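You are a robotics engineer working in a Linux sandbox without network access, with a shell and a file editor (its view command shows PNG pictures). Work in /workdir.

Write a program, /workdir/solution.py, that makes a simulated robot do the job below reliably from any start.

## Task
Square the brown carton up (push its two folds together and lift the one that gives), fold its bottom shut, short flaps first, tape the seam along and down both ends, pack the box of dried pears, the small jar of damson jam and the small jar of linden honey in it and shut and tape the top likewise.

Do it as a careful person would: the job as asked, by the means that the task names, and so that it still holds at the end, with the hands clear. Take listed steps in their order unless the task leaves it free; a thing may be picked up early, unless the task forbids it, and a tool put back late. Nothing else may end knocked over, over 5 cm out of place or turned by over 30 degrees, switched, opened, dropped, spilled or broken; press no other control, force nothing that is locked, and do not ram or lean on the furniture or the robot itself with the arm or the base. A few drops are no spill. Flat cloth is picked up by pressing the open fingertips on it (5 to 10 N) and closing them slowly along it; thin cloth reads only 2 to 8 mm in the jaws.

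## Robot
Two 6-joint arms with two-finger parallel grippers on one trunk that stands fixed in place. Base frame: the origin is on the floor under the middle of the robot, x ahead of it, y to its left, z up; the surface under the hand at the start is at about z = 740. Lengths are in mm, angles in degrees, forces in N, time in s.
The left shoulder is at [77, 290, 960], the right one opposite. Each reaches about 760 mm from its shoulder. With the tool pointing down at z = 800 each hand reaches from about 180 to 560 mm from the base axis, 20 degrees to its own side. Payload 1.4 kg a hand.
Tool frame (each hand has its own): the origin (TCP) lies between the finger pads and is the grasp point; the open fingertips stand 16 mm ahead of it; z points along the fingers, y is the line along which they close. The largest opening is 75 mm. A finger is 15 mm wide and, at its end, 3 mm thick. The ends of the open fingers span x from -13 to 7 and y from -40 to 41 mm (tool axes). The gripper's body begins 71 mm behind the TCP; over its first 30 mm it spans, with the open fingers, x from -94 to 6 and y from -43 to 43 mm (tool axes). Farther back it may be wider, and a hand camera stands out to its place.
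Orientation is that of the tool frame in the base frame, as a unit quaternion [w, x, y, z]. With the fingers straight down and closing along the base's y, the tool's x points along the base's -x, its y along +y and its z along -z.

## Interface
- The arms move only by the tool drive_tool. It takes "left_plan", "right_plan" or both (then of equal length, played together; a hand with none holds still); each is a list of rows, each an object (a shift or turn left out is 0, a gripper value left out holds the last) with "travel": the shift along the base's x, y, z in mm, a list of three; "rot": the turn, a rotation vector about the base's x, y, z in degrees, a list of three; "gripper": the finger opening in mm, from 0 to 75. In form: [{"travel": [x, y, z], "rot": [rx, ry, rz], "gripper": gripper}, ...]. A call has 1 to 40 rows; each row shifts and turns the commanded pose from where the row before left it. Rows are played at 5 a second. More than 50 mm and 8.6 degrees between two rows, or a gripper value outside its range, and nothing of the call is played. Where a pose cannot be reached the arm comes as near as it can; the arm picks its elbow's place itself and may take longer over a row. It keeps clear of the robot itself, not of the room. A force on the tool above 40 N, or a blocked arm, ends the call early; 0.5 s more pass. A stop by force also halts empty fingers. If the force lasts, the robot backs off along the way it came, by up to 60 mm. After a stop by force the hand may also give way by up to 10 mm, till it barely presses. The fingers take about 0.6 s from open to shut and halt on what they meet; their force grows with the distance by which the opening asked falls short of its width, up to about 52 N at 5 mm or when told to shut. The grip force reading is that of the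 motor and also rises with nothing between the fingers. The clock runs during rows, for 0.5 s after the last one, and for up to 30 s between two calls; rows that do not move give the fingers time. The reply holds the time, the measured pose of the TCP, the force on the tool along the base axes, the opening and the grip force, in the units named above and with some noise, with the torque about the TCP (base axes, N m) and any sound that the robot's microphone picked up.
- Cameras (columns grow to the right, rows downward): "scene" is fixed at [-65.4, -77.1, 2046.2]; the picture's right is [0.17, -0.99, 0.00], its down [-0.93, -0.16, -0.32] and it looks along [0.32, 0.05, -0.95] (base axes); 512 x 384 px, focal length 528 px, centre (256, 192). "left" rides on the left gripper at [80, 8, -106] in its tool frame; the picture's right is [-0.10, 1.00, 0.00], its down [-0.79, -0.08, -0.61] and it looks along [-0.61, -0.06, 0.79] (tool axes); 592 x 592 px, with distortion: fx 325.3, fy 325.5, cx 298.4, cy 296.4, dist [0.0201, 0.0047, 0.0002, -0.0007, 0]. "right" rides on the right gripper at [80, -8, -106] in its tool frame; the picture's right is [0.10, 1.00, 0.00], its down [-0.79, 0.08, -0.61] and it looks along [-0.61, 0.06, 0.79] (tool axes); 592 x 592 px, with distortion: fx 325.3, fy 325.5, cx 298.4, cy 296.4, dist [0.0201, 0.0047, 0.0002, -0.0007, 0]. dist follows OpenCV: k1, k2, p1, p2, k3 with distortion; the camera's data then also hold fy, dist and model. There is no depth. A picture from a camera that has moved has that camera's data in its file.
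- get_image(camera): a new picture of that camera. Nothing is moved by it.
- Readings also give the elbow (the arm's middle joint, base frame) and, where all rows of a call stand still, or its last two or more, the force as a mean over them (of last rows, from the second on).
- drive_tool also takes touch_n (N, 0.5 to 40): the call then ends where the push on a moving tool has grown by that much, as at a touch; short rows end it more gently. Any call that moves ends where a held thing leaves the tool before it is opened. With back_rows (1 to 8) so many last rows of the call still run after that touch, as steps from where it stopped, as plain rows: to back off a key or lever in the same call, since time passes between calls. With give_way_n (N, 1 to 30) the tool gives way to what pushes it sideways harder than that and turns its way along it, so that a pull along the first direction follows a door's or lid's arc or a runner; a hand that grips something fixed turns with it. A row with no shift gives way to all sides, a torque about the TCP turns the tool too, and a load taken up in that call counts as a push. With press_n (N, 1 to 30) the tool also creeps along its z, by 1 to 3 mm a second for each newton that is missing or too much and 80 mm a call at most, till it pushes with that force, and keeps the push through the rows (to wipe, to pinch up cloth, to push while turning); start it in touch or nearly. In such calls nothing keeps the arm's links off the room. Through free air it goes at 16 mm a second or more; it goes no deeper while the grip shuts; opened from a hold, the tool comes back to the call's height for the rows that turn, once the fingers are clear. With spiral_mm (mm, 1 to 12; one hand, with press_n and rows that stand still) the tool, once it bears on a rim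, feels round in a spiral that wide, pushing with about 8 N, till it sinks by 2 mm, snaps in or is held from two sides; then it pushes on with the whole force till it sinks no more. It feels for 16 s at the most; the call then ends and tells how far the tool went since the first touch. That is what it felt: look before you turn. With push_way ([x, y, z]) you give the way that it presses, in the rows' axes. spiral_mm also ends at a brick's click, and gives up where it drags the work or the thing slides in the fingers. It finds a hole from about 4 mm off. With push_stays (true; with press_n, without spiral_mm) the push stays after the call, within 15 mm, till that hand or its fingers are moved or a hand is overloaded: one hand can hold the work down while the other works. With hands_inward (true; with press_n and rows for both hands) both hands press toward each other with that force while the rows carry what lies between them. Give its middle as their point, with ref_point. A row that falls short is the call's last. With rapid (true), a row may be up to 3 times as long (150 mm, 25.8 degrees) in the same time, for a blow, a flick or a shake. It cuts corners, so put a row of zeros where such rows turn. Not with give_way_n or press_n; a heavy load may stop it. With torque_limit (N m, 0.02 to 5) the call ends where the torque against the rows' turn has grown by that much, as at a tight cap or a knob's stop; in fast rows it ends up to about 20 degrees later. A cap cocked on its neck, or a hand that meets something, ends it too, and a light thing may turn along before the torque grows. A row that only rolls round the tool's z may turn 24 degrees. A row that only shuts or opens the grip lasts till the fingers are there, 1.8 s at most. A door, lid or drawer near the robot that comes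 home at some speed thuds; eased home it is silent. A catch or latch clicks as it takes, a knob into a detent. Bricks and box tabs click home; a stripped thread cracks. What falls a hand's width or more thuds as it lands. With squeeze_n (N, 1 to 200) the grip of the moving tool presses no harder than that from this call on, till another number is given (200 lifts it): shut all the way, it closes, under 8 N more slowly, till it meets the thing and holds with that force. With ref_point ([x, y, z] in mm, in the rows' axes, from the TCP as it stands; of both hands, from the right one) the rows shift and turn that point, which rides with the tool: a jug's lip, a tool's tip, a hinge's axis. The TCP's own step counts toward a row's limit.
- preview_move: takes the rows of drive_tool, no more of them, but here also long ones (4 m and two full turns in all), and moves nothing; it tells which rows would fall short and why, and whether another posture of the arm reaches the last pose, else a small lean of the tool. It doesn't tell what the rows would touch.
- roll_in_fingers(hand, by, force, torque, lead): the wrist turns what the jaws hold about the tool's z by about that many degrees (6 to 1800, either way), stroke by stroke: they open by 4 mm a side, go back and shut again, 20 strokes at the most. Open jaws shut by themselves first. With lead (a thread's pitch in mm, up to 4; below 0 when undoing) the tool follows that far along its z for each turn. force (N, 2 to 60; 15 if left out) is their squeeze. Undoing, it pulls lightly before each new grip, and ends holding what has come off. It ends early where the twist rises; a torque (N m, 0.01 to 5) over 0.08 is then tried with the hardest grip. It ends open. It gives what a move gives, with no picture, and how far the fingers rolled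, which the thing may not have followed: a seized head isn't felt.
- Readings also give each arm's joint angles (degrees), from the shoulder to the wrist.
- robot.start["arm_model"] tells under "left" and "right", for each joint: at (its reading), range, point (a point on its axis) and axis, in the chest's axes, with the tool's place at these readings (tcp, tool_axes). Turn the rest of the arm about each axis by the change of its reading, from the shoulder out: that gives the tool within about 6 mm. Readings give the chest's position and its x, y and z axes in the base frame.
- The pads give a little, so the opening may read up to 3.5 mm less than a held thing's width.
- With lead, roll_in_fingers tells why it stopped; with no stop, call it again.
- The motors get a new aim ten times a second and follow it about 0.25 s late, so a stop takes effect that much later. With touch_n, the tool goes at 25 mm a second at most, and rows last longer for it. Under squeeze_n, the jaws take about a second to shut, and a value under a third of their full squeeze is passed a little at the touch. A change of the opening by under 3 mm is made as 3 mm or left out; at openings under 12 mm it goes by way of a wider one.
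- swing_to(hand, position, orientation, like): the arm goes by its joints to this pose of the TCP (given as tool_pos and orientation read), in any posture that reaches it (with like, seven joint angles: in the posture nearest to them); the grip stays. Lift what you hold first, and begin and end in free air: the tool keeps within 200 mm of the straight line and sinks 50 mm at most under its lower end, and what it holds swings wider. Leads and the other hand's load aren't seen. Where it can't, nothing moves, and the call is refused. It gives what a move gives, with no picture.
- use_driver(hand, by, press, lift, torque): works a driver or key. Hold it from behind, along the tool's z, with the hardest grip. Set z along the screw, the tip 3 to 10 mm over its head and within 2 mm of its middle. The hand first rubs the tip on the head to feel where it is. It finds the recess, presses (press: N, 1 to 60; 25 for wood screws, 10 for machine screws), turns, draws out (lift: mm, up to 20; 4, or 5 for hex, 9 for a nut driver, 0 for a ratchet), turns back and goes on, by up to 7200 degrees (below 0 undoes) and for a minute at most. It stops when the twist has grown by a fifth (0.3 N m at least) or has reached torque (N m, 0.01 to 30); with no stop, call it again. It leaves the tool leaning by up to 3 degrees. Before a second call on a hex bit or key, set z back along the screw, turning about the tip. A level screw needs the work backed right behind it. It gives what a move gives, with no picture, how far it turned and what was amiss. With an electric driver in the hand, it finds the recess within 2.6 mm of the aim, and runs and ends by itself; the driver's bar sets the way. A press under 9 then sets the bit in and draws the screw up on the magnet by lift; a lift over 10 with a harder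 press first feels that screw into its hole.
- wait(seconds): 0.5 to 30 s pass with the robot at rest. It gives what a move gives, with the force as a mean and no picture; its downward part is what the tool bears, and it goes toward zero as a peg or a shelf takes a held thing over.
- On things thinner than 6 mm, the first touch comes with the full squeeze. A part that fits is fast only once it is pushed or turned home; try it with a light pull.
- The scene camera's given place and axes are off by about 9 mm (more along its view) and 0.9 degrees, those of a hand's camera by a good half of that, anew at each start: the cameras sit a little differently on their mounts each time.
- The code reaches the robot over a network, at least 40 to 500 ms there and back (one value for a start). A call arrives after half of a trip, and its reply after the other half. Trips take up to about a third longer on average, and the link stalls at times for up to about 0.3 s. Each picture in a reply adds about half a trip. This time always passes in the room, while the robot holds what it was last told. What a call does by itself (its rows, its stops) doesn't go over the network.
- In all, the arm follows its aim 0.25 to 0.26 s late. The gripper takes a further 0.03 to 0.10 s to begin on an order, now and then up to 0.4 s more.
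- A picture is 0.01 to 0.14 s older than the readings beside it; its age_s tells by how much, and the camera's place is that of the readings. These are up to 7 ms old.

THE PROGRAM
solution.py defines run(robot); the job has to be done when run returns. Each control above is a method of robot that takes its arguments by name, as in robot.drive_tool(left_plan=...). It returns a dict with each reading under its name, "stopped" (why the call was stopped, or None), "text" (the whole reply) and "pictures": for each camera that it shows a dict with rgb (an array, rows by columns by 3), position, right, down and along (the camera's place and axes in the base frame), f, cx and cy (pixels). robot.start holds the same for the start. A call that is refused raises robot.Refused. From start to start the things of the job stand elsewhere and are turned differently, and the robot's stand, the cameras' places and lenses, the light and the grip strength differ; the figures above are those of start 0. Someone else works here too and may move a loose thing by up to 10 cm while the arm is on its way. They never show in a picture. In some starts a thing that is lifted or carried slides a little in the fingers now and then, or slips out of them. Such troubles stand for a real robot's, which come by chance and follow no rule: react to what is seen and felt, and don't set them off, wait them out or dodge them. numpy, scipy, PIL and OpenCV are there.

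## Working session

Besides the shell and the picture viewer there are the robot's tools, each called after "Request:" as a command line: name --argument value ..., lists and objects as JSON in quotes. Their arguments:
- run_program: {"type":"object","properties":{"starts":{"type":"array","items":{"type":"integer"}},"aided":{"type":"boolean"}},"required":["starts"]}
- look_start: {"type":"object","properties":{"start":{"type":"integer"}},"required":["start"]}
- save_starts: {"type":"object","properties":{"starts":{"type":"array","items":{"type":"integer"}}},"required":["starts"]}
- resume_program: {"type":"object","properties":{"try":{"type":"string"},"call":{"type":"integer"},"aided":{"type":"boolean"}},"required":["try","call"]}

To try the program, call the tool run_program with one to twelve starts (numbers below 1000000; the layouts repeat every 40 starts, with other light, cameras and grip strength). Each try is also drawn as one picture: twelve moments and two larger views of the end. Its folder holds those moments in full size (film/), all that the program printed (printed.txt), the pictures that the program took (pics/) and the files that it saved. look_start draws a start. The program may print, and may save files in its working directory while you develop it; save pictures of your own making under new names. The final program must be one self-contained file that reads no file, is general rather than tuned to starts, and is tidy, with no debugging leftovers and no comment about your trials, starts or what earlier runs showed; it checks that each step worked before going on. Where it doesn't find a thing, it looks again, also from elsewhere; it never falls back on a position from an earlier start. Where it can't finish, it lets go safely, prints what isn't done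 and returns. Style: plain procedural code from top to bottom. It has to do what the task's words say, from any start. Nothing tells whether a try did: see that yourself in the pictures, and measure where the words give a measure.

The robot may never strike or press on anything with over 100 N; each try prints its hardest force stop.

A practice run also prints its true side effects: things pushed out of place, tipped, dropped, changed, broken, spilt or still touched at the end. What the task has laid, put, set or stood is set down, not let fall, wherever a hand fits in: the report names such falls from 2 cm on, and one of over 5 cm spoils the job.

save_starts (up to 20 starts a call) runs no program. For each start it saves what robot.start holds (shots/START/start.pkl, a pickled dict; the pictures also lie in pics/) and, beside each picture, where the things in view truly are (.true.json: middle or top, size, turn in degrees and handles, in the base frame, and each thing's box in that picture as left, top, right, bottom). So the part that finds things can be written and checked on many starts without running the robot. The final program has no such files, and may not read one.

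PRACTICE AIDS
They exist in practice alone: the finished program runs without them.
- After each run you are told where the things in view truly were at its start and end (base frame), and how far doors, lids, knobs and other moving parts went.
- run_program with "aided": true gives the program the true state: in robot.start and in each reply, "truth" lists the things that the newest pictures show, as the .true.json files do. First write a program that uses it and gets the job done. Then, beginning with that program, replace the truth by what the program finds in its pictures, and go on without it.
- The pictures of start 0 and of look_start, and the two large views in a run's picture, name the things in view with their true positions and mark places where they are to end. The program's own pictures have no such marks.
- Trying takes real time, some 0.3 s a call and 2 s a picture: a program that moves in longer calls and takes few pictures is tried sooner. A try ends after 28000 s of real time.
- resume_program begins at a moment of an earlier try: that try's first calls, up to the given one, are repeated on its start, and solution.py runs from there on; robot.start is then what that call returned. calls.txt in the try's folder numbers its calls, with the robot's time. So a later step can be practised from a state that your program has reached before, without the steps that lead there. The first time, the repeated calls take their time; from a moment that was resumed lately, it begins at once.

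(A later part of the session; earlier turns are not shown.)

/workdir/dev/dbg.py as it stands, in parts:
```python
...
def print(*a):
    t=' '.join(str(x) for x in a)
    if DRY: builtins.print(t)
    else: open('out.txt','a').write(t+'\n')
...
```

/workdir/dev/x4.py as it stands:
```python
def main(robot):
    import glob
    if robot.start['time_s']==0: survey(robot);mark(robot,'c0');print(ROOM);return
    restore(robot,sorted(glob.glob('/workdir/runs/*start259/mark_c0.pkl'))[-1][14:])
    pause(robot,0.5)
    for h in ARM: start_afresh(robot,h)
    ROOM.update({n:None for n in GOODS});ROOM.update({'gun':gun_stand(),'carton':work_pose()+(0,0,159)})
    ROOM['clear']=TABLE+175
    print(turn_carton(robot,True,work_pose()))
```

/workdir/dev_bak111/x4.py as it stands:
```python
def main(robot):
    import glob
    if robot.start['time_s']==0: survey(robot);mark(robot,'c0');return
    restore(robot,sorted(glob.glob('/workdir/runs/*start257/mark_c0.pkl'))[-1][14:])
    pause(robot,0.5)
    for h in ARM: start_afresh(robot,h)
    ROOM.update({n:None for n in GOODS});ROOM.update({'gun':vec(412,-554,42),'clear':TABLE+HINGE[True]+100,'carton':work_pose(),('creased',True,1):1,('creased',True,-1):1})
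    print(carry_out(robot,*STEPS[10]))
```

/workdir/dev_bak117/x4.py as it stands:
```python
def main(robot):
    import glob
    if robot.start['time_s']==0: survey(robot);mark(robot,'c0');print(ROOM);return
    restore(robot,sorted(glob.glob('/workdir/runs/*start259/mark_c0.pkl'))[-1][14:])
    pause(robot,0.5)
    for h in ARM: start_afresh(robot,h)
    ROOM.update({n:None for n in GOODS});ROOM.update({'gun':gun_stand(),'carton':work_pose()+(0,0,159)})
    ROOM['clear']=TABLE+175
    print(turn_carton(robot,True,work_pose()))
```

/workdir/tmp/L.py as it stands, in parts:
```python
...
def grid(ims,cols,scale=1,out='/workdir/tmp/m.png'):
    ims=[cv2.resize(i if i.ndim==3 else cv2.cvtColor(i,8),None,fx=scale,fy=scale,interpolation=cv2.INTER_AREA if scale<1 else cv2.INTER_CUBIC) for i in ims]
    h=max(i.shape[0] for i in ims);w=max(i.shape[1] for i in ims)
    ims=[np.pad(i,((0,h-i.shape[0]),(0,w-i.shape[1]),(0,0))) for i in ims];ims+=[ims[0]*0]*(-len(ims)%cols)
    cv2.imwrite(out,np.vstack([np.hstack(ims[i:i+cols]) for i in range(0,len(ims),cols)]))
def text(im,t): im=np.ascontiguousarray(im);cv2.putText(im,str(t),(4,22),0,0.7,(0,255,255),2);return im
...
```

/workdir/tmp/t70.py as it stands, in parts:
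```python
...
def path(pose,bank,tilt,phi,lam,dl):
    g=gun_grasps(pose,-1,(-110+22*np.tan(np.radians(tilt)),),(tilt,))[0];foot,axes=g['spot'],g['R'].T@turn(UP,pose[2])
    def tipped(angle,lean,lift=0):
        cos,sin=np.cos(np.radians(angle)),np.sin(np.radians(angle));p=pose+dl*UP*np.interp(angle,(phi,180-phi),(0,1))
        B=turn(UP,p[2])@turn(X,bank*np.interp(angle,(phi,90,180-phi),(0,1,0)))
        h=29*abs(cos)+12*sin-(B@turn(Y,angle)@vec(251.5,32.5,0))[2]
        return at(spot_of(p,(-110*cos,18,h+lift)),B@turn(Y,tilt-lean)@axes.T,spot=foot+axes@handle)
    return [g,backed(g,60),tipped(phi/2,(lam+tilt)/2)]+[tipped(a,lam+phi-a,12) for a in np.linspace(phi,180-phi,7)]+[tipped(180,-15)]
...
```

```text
truly, at the start (base frame, mm): brown carton middle [354.0, -98.0, 742.0], turned -139.0 degrees; box of dried pears middle [453.0, 167.0, 770.0], turned 57.0 degrees; brown carton inside top [325.0, -64.0, 813.0], turned -139.0 degrees; small jar of damson jam middle [347.0, 149.0, 776.0], turned -115.0 degrees; small jar of linden honey middle [240.0, 175.0, 776.0], turned -166.0 degrees; brown carton back wall middle [249.0, -189.0, 751.0], turned to 178.0 degrees (shut 90.0, open 0.0); brown carton left wall middle [377.0, -78.0, 748.0], turned to 2.0 degrees (shut 90.0, open 0.0); brown carton back bottom flap middle [192.0, -124.0, 751.0], turned to 0.0 degrees (shut 90.0, open 0.0); brown carton back top flap middle [305.0, -255.0, 751.0], turned to 0.0 degrees (shut 90.0, open 0.0); brown carton front bottom flap middle [298.0, -32.0, 742.0], turned to 0.0 degrees (shut 90.0, open 0.0); brown carton front top flap middle [411.0, -163.0, 742.0], turned to 0.0 degrees (shut 90.0, open 0.0); brown carton left bottom flap middle [323.0, -16.0, 748.0], turned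 to 0.0 degrees (shut 90.0, open 0.0); brown carton left top flap middle [431.0, -140.0, 748.0], turned to 0.0 degrees (shut 90.0, open 0.0); red tape gun middle [372.0, -410.0, 769.0], turned 23.0 degrees; carton leaflet middle [669.0, -221.0, 873.0], turned -90.0 degrees
truly, at the end (base frame, mm): brown carton middle [471.0, -30.0, 792.0], turned -57.0 degrees; red tape gun middle [369.0, -413.0, 769.0], turned 25.0 degrees; brown carton back top flap middle [383.0, -94.0, 843.0], turned to 90.1 degrees (shut 90.0, open 0.0); brown carton right top flap middle [448.0, -128.0, 839.0], turned to 90.0 degrees (shut 90.0, open 0.0); brown carton back wall middle [354.0, -113.0, 792.0], turned to 92.1 degrees (shut 90.0, open 0.0); brown carton right wall middle [468.0, -157.0, 792.0], turned to 87.9 degrees (shut 90.0, open 0.0); brown carton front top flap middle [441.0, -50.0, 843.0], turned to 90.3 degrees (shut 90.0, open 0.0); brown carton back bottom flap middle [383.0, -94.0, 742.0], turned to 90.0 degrees (shut 90.0, open 0.0); brown carton left top flap middle [377.0, -16.0, 839.0], turned to 90.0 degrees (shut 90.0, open 0.0); brown carton left wall middle [356.0, 13.0, 792.0], turned to 87.9 degrees (shut 90.0, open 0.0); carton leaflet middle [672.0, -219.0, 873.0], turned -89.0 degrees
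truly, parts that move: brown carton back wall turns from 90 (shut) to 0 (open) degrees: 178 at the start, 45 to 178 on the way, 92.1 at the end; brown carton left wall turns from 90 (shut) to 0 (open) degrees: 2 at the start, 2 to 135 on the way, 87.9 at the end; brown carton back bottom flap turns from 90 (shut) to 0 (open) degrees: 0 at the start, -6 to 90.3 on the way, 90 at the end; brown carton back top flap turns from 90 (shut) to 0 (open) degrees: 0 at the start, -0.6 to 90.3 on the way, 90.1 at the end; brown carton front bottom flap turns from 90 (shut) to 0 (open) degrees: 0 at the start, -1.5 to 90.4 on the way, 90 at the end; brown carton front top flap turns from 90 (shut) to 0 (open) degrees: 0 at the start, -1.5 to 90.4 on the way, 90.3 at the end; brown carton left bottom flap turns from 90 (shut) to 0 (open) degrees: 0 at the start, -0.6 to 118.3 on the way, 89.7 at the end; brown carton left top flap turns from 90 (shut) to 0 (open) degrees: 0 at the start, 0 to 102 on the way, 90 at the end
Trouble in taping the other half of the bottom: the tape gun slipped from the fingers.
Trouble in taping the other half of the top: a move was stopped (stopped in row 15 (right hand): the held thing left the tool; the commanded pose is now the measured one).
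The carton is packed, shut and taped.

start 296: the program ran to its end; ended at 1073 s after 522 calls; force stops 0; side effects: none; picture: runs/117_start296/film.png
truly, at the start (base frame, mm): box of dried pears middle [673.0, 39.0, 770.0], turned -23.0 degrees; brown carton inside top [541.0, -253.0, 813.0], turned -128.0 degrees; small jar of damson jam middle [499.0, -45.0, 776.0], turned 69.0 degrees; small jar of linden honey middle [589.0, -78.0, 776.0], turned -34.0 degrees; brown carton back bottom flap middle [422.0, -338.0, 751.0], turned to 0.0 degrees (shut 90.0, open 0.0); brown carton back wall middle [490.0, -391.0, 751.0], turned to 178.0 degrees (shut 90.0, open 0.0); brown carton front bottom flap middle [508.0, -228.0, 742.0], turned to 0.0 degrees (shut 90.0, open 0.0); folded green t-shirt middle [527.0, 590.0, 771.0], turned -89.0 degrees; brown carton left bottom flap middle [529.0, -206.0, 748.0], turned to 0.0 degrees (shut 90.0, open 0.0); folded blue t-shirt middle [530.0, 594.0, 750.0], turned -91.0 degrees; brown carton left wall middle [594.0, -257.0, 748.0], turned to 2.0 degrees (shut 90.0, open 0.0); brown carton back top flap middle [558.0, -444.0, 751.0], turned to 0.0 degrees (shut 90.0, open 0.0)
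truly, at the end (base frame, mm): brown carton middle [360.0, 82.0, 145.0], turned 115.0 degrees; box of dried pears middle [416.0, 263.0, 770.0], turned -42.0 degrees; small jar of damson jam middle [519.0, 285.0, 776.0], turned 105.0 degrees; small jar of linden honey middle [580.0, 233.0, 776.0], turned -6.0 degrees; red tape gun middle [421.0, -555.0, 769.0], turned 41.0 degrees; folded green t-shirt middle [527.0, 590.0, 771.0], turned -89.0 degrees; folded blue t-shirt middle [530.0, 594.0, 750.0], turned -91.0 degrees
truly, parts that move: brown carton back bottom flap turns from 90 (shut) to 0 (open) degrees: 0 at the start, -6.9 to 90.3 on the way, 90.2 at the end; brown carton back wall turns from 90 (shut) to 0 (open) degrees: 178 at the start, 45 to 178 on the way, 92.8 at the end; brown carton front bottom flap turns from 90 (shut) to 0 (open) degrees: 0 at the start, -2.3 to 90.3 on the way, 90.2 at the end; brown carton left bottom flap turns from 90 (shut) to 0 (open) degrees: 0 at the start, -1.3 to 117.1 on the way, 89.9 at the end; brown carton left wall turns from 90 (shut) to 0 (open) degrees: 2 at the start, 2 to 135 on the way, 87.2 at the end; brown carton back top flap turns from 90 (shut) to 0 (open) degrees: 0 at the start, -0.6 to 3.2 on the way, 1 at the end; brown carton front top flap turns from 90 (shut) to 0 (open) degrees: 0 at the start, -1 to 5.2 on the way, 3.2 at the end; brown carton left top flap turns from 90 (shut) to 0 (open) degrees: 0 at the start, 0 to 2.1 on the way, 1.2 at the end
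Trouble in turning the carton over: the left hand finds no way to its work.
Trouble in turning the carton over: the left hand finds no way to its work.
Trouble in turning the carton over: the left hand finds no way to its work.
Trouble in turning the carton over: the left hand finds no way to its work.
Not done: turning the carton over, packing the box of dried pears, packing the jar of damson jam, packing the jar of linden honey, folding the top, taping one half of the top, taping the other half of the top, putting the tape gun back.

start 309: the program ran to its end; ended at 1617 s after 788 calls; force stops 0; side effects: none; picture: runs/117_start309/film.png
truly, at the start (base frame, mm): box of dried pears middle [472.0, 148.0, 770.0], turned -76.0 degrees; brown carton inside top [434.0, -124.0, 813.0], turned -96.0 degrees; small jar of damson jam middle [321.0, 221.0, 776.0], turned 136.0 degrees; small jar of linden honey middle [459.0, 258.0, 776.0], turned 13.0 degrees; brown carton front bottom flap middle [393.0, -120.0, 742.0], turned to 0.0 degrees (shut 90.0, open 0.0); brown carton left bottom flap middle [400.0, -91.0, 748.0], turned to 0.0 degrees (shut 90.0, open 0.0); brown carton back bottom flap middle [378.0, -259.0, 751.0], turned to 0.0 degrees (shut 90.0, open 0.0); brown carton left wall middle [482.0, -99.0, 748.0], turned to 2.0 degrees (shut 90.0, open 0.0); brown carton back wall middle [464.0, -268.0, 751.0], turned to 178.0 degrees (shut 90.0, open 0.0); folded green t-shirt middle [427.0, 740.0, 771.0], turned -89.0 degrees; brown carton left top flap middle [564.0, -107.0, 748.0], turned to 0.0 degrees (shut 90.0, open 0.0); brown carton front top flap middle [564.0, -138.0, 742.0], turned to 0.0 degrees (shut 90.0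, open 0.0); brown carton back top flap middle [550.0, -277.0, 751.0], turned to 0.0 degrees (shut 90.0, open 0.0); folded blue t-shirt middle [430.0, 745.0, 750.0], turned -91.0 degrees; red tape gun middle [470.0, -448.0, 769.0], turned -7.0 degrees
truly, at the end (base frame, mm): brown carton middle [474.0, -29.0, 792.0], turned -55.0 degrees; brown carton back top flap middle [389.0, -96.0, 843.0], turned to 90.3 degrees (shut 90.0, open 0.0); brown carton right top flap middle [453.0, -127.0, 839.0], turned to 90.0 degrees (shut 90.0, open 0.0); brown carton back wall middle [360.0, -116.0, 792.0], turned to 92.7 degrees (shut 90.0, open 0.0); red tape gun middle [466.0, -447.0, 769.0], turned -6.0 degrees; brown carton right wall middle [475.0, -156.0, 792.0], turned to 87.3 degrees (shut 90.0, open 0.0); brown carton front top flap middle [445.0, -49.0, 843.0], turned to 90.3 degrees (shut 90.0, open 0.0); brown carton back bottom flap middle [389.0, -96.0, 742.0], turned to 90.0 degrees (shut 90.0, open 0.0); brown carton left top flap middle [380.0, -17.0, 839.0], turned to 90.0 degrees (shut 90.0, open 0.0); brown carton left wall middle [358.0, 11.0, 792.0], turned to 87.3 degrees (shut 90.0, open 0.0)
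truly, parts that move: brown carton front bottom flap turns from 90 (shut) to 0 (open) degrees: 0 at the start, -1.5 to 90.4 on the way, 90 at the end; brown carton left bottom flap turns from 90 (shut) to 0 (open) degrees: 0 at the start, -0.8 to 115.5 on the way, 89.7 at the end; brown carton back bottom flap turns from 90 (shut) to 0 (open) degrees: 0 at the start, -7.1 to 90.3 on the way, 90 at the end; brown carton left wall turns from 90 (shut) to 0 (open) degrees: 2 at the start, 2 to 135 on the way, 87.3 at the end; brown carton back wall turns from 90 (shut) to 0 (open) degrees: 178 at the start, 45 to 178 on the way, 92.7 at the end; brown carton left top flap turns from 90 (shut) to 0 (open) degrees: 0 at the start, -0.3 to 97.4 on the way, 90 at the end; brown carton front top flap turns from 90 (shut) to 0 (open) degrees: 0 at the start, -1.6 to 90.3 on the way, 90.3 at the end; brown carton back top flap turns from 90 (shut) to 0 (open) degrees: 0 at the start, -1.1 to 90.3 on the way, 90.3 at the end
The carton is packed, shut and taped.
```

```bash
cd /workdir; cat dev/g.py; tail -5 runs/117_start296/calls.txt; ls runs/117_start296/pics | tail -8
```

```text
# ---------------------------------------------------------------- turning the carton over and packing it

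def tumble(robot, pose, turns):
    """Lift the carton by a fingertip on each end, a little off its middle, ease it through a quarter turn and set it down."""
    ahead, start, high, end = (24, 108, 158, 96) if turns == 2 else (-2 * turns, 75, 129, 84)
    goal = vec(ROOM["work"] + (-40 if turns == 2 else 5), -88, pose[2])
    # The fingertips' gap to the carton, their height, their roll together and against each other, and their push.
    steps = ((20, start, -27, 0, 0), (6, start, -27, 0, 0), (0, start, -27, 0, 2), (0, start, -27, 0, 7), (0, high, -27, 0, 7),
             (0, high, 27, 0, 7), (0, high, 12, 20, 7), (0, high, 12, -20, 7), (0, high, 12, 20, 7), (0, high - 8, 20, 0, 7),
             (0, end + 8, 27, 0, 7), (0, end - 2, 27, 0, 5), (0, end - 2, 27, 0, 0), (22, end + 8, 8, 0, 0), (24, 205, 0, 0, 0))

    def options(hand):
        def axes(dip, aside, middle, roll, rub=0):
            return tool(bearing(inward) + s * aside, dip, s * (np.sign(turns) * roll - middle) + rub)

        def slant(posture):
            """The fingertips' rubber meets the card only while this stays below 1."""
            return max(np.abs(((inward @ axes(*posture, roll))[:2] - (0.2, 0)) / (0.37, 0.27)).max() for roll in (-27, 0, 27))

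        s = SIDE[hand]
        inward = s * turn(UP, pose[2]) @ X
        for posture in sorted(itertools.product((12, 15, 18, 22, 26), range(0, 26, 5), (55, 65, 75, 85)), key=slant):
            path = [at(spot_of(place, (0, ahead, height)) - (104 + away) * inward, axes(*posture, roll, rub), 0, force * inward)
                    for place, (away, height, roll, rub, force) in zip([pose] * 5 + [goal] * 10, steps)]
            if all(hand_room(hand, w) > 5 and (HAND @ w["R"].T + w["p"])[:, 2].min() > TABLE + 10 for w in path):
                yield path

    follow_paths(robot, {hand: first_fit(hand, options(hand), 4) for hand in ARM}, TABLE + HINGE[False] + 40)


def turn_over(robot):
    """Turn the bottom-up carton upright in two quarter turns."""
    if "tumbling" not in ROOM:
        ROOM["tumbling"] = turn_carton(robot, False, vec(ROOM["work"] - 14, -78, -95))
    for aside in (-20, -20, -20, 0, 20, 0, -20):
        seen = find_tumbled(look(robot, spot_of(ROOM["carton"], 90 * UP), 440, 50, None, aside, TABLE + 230), ROOM["carton"])
        if seen:
            ROOM["carton"], turns = seen
            dbg('turns',turns)
            if not turns:
                return
            tumble(robot, *seen)
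    raise Trouble("the carton did not come upright")


def put_in(robot, pose, name, end):
    """Stand one of the goods on the carton's floor: a jar at either end (-1, 1), or the box across the middle (0)."""
    def inside(height, along=62):
        return at(spot_of(pose, (along * end, 0 if end else -8, 2 * BOARD + height)), tool(pose[2] + 90 + 90 * end, 90), spot=grasp["spot"])

    rest(robot, "right")
    park(robot, name, True)
    grasp = pick(robot, name, lambda place: packing_grasps(name, place))
    if grasp is None:
        raise Trouble("the %s is out of reach" % name)
    high = TABLE + HINGE[True] + 155
    go(robot, left=raised("left", grasp, TABLE + 130), speed=100)
    go(robot, left=over_to("left", raised("left", inside(0, 38), high - 5), high), speed=120, exact=True)
    for w in (raised("left", inside(125, 42), 0), inside(72), inside(40), inside(15)):
        go(robot, left=[w, w], speed=45)
        if off_goal("left")[2] > 14:
            raise Trouble("the %s met something on its way into the carton" % name)
        go(robot, left=w, exact=True)
    go(robot, left=inside(-3), speed=25)
    dbg('down')
    let_go(robot, "left", 56)
    go(robot, left=raised("left", inside(135), 0), speed=80)


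def lies_inside(robot, pose, name):
    """Whether a look from above shows one of the goods in the carton."""
    def within(grid):
        return (np.abs((grid - spot_of(pose)) @ turn(UP, pose[2]))[..., :2] < (95, 65)).all(-1)

    seen = find_good(look(robot, spot_of(pose, 60 * UP), 340, 82, ("left",)), name, within)
    dbg_inside(name,seen)
    return seen is not None and within(spot_of(seen))


def pack(robot, name, end):
    ROOM["clear"] = TABLE + HINGE[True] + 100
    pose = shift_carton(robot, True, OPEN, vec(ROOM["work"], 20, -126), 8 * abs(end))
    if ("carried", name) not in ROOM or not lies_inside(robot, pose, name):
        ROOM["carried", name] = True
        put_in(robot, pose, name, end)
        if not lies_inside(robot, pose, name):
            raise Trouble("the %s is not seen in the carton" % name)
    ROOM[name] = None
518 1066.8 s wait
519 1067.7 s swing_to
520 1069.1 s drive_tool
521 1071.3 s drive_tool
522 1072.8 s drive_tool
538_left.json
538_left.png
539_right.json
539_right.png
542_left.json
542_left.png
543_right.json
543_right.png
```

View /workdir/runs/117_start296/film.png

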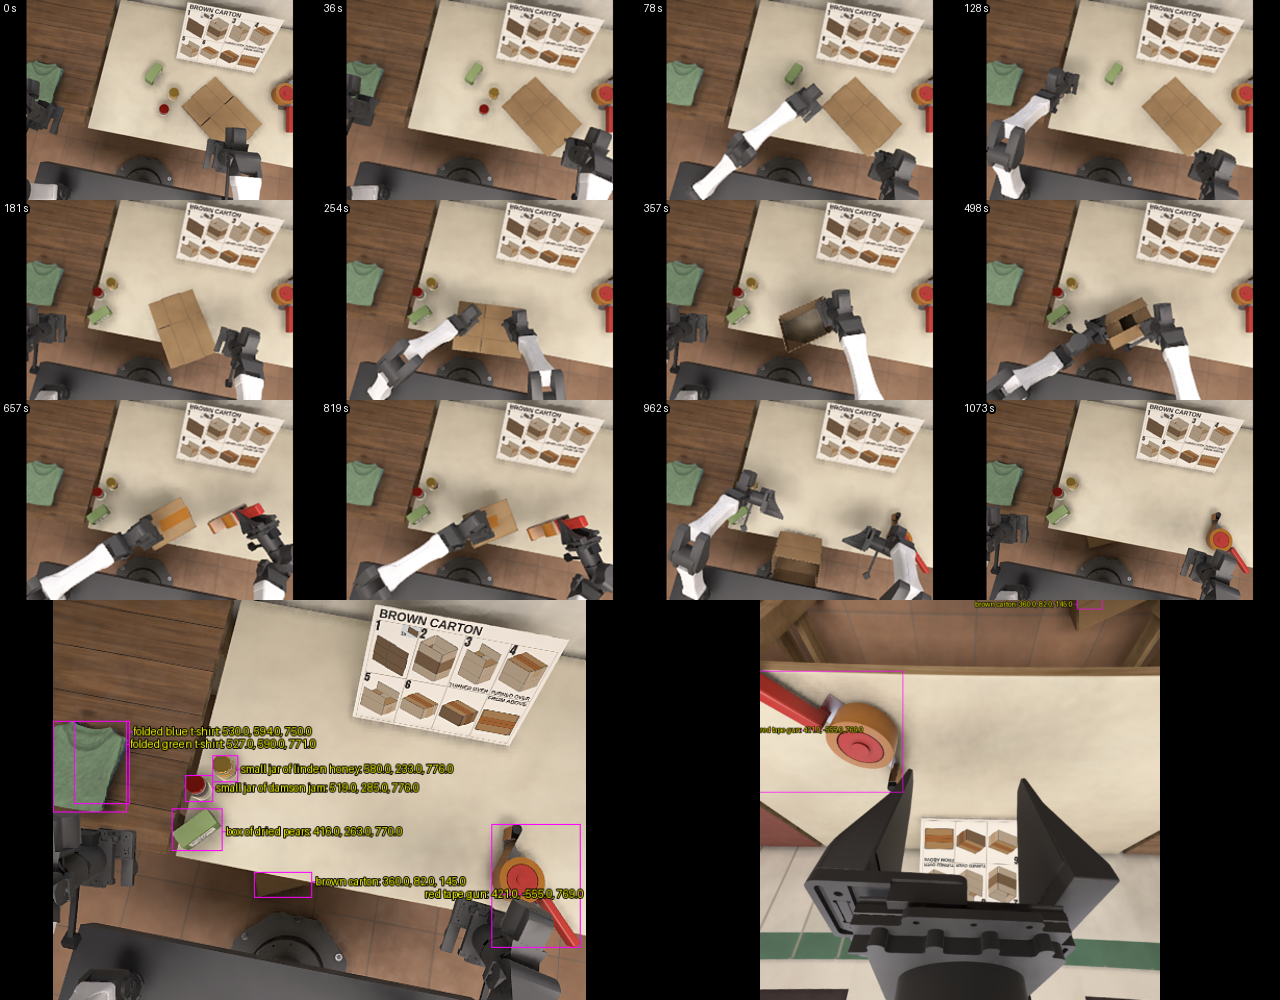

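```bash
cd /workdir; grep -n '"work"' dev/*.py | cut -c1-220; awk '$2>880 && $2<1000' runs/117_start296/calls.txt | awk '{printf "%s:%s:%s ", $1,$2,substr($4,1,2)}'; echo; ls runs/117_start296/pics/*.png | tail -22 | xargs -n1 basename | tr '\n' ' '; cd tmp; python3 - <<'E'
from L import *
fs=sorted(glob.glob('/workdir/runs/117_start296/pics/*.png'))
fs=[f for f in fs if 'left' in f][-12:]
grid([text(cv2.imread(f),os.path.basename(f)) for f in fs],4,0.5)
E
```

```text
dev/d.py:180:            ROOM["work"] = min(max(415, ROOM["near"] + 85), ROOM["back"] - 142)
dev/e.py:12:    return vec(ROOM["work"], -70, -55)
dev/f.py:25:    return vec(ROOM["work"] - 5, -550, 42)
dev/f.py:29:    return rolling(vec(ROOM["work"] + 25, -420, -68), 0, 0, 48, 100)
dev/f.py:59:    behind, pull = np.copysign(1, across @ ahead) * across, vec(ROOM["work"] + 10, -470, hub[2]) - hub
dev/f.py:83:        tcp, start, end = point - depth * R @ UP, vec(*spot_of(pose, pivot)[:2], pose[2]), vec(ROOM["work"] + 30, -460, pose[2] + swerve)
dev/g.py:8:    goal = vec(ROOM["work"] + (-40 if turns == 2 else 5), -88, pose[2])
dev/g.py:36:        ROOM["tumbling"] = turn_carton(robot, False, vec(ROOM["work"] - 14, -78, -95))
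dev/g.py:84:    pose = shift_carton(robot, True, OPEN, vec(ROOM["work"], 20, -126), 8 * abs(end))
432:880.8:dr 433:882.1:wa 434:882.2:ge 435:882.4:ge 436:886.7:dr 437:888.0:dr 438:889.2:dr 439:890.4:dr 440:894.6:dr 441:895.8:dr 442:897.0:dr 443:900.6:dr 444:901.8:dr 445:903.0:dr 446:904.4:dr 447:911.0:dr 448:915.1:dr 449:918.1:dr 450:921.6:dr 451:922.9:wa 452:923.0:ge 453:923.2:ge 454:928.5:dr 455:929.8:wa 456:929.9:ge 457:930.1:ge 458:935.9:dr 459:937.1:dr 460:938.3:dr 461:947.3:dr 462:955.9:dr 463:961.6:dr 464:965.9:dr 465:967.2:wa 466:967.3:ge 467:967.5:ge 468:976.0:dr 469:977.2:dr 470:978.4:dr 471:979.6:dr 472:988.5:dr 473:997.1:dr 
441_right.png 446_right.png 449_right.png 455_left.png 457_left.png 470_right.png 484_left.png 485_right.png 488_left.png 489_right.png 507_left.png 508_right.png 511_left.png 512_right.png 522_left.png 523_right.png 533_left.png 534_right.png 538_left.png 539_right.png 542_left.png 543_right.png 
```

View /workdir/tmp/m.png

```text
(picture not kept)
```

```bash
cd /workdir; ls runs/117_start296/film; cd tmp; python3 - <<'E'
from L import *
d='/workdir/runs/117_start296/'
fs=[sorted(glob.glob(d+'film/*.png'))[10],d+'pics/522_left.png',d+'pics/523_right.png']
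grid([text(cv2.imread(f),os.path.basename(f)) for f in fs],3,0.8)
fs=sorted(glob.glob('/workdir/runs/117_start284/pics/*.png'),key=lambda f:int(os.path.basename(f).split('_')[0]))
print([os.path.basename(f)[:-4] for f in fs[-60:]])
grid([text(cv2.imread(f),os.path.basename(f)) for f in fs[-54:-24]],6,0.42,'/workdir/tmp/m2.png')
E
```

```text
00_0s.png
01_36s.png
02_78s.png
03_128s.png
04_181s.png
05_254s.png
06_357s.png
07_498s.png
08_657s.png
09_819s.png
10_962s.png
11_1073s.png
['667_left', '670_left', '671_right', '676_left', '707_left', '710_left', '711_right', '716_left', '743_left', '746_left', '747_right', '757_left', '758_right', '770_left', '771_right', '787_left', '788_right', '833_left', '834_right', '837_left', '838_right', '844_right', '850_right', '853_right', '860_left', '862_left', '879_right', '893_left', '894_right', '897_left', '898_right', '907_left', '908_right', '912_right', '919_right', '922_right', '926_left', '928_left', '946_right', '958_left', '959_right', '962_left', '963_right', '972_left', '973_right', '977_right', '983_right', '986_right', '990_left', '992_left', '1009_right', '1022_left', '1023_right', '1027_left', '1028_right', '1037_left', '1038_right', '1042_right', '1049_right', '1052_right']
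```

View /workdir/tmp/m.png

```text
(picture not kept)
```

View /workdir/tmp/m2.png

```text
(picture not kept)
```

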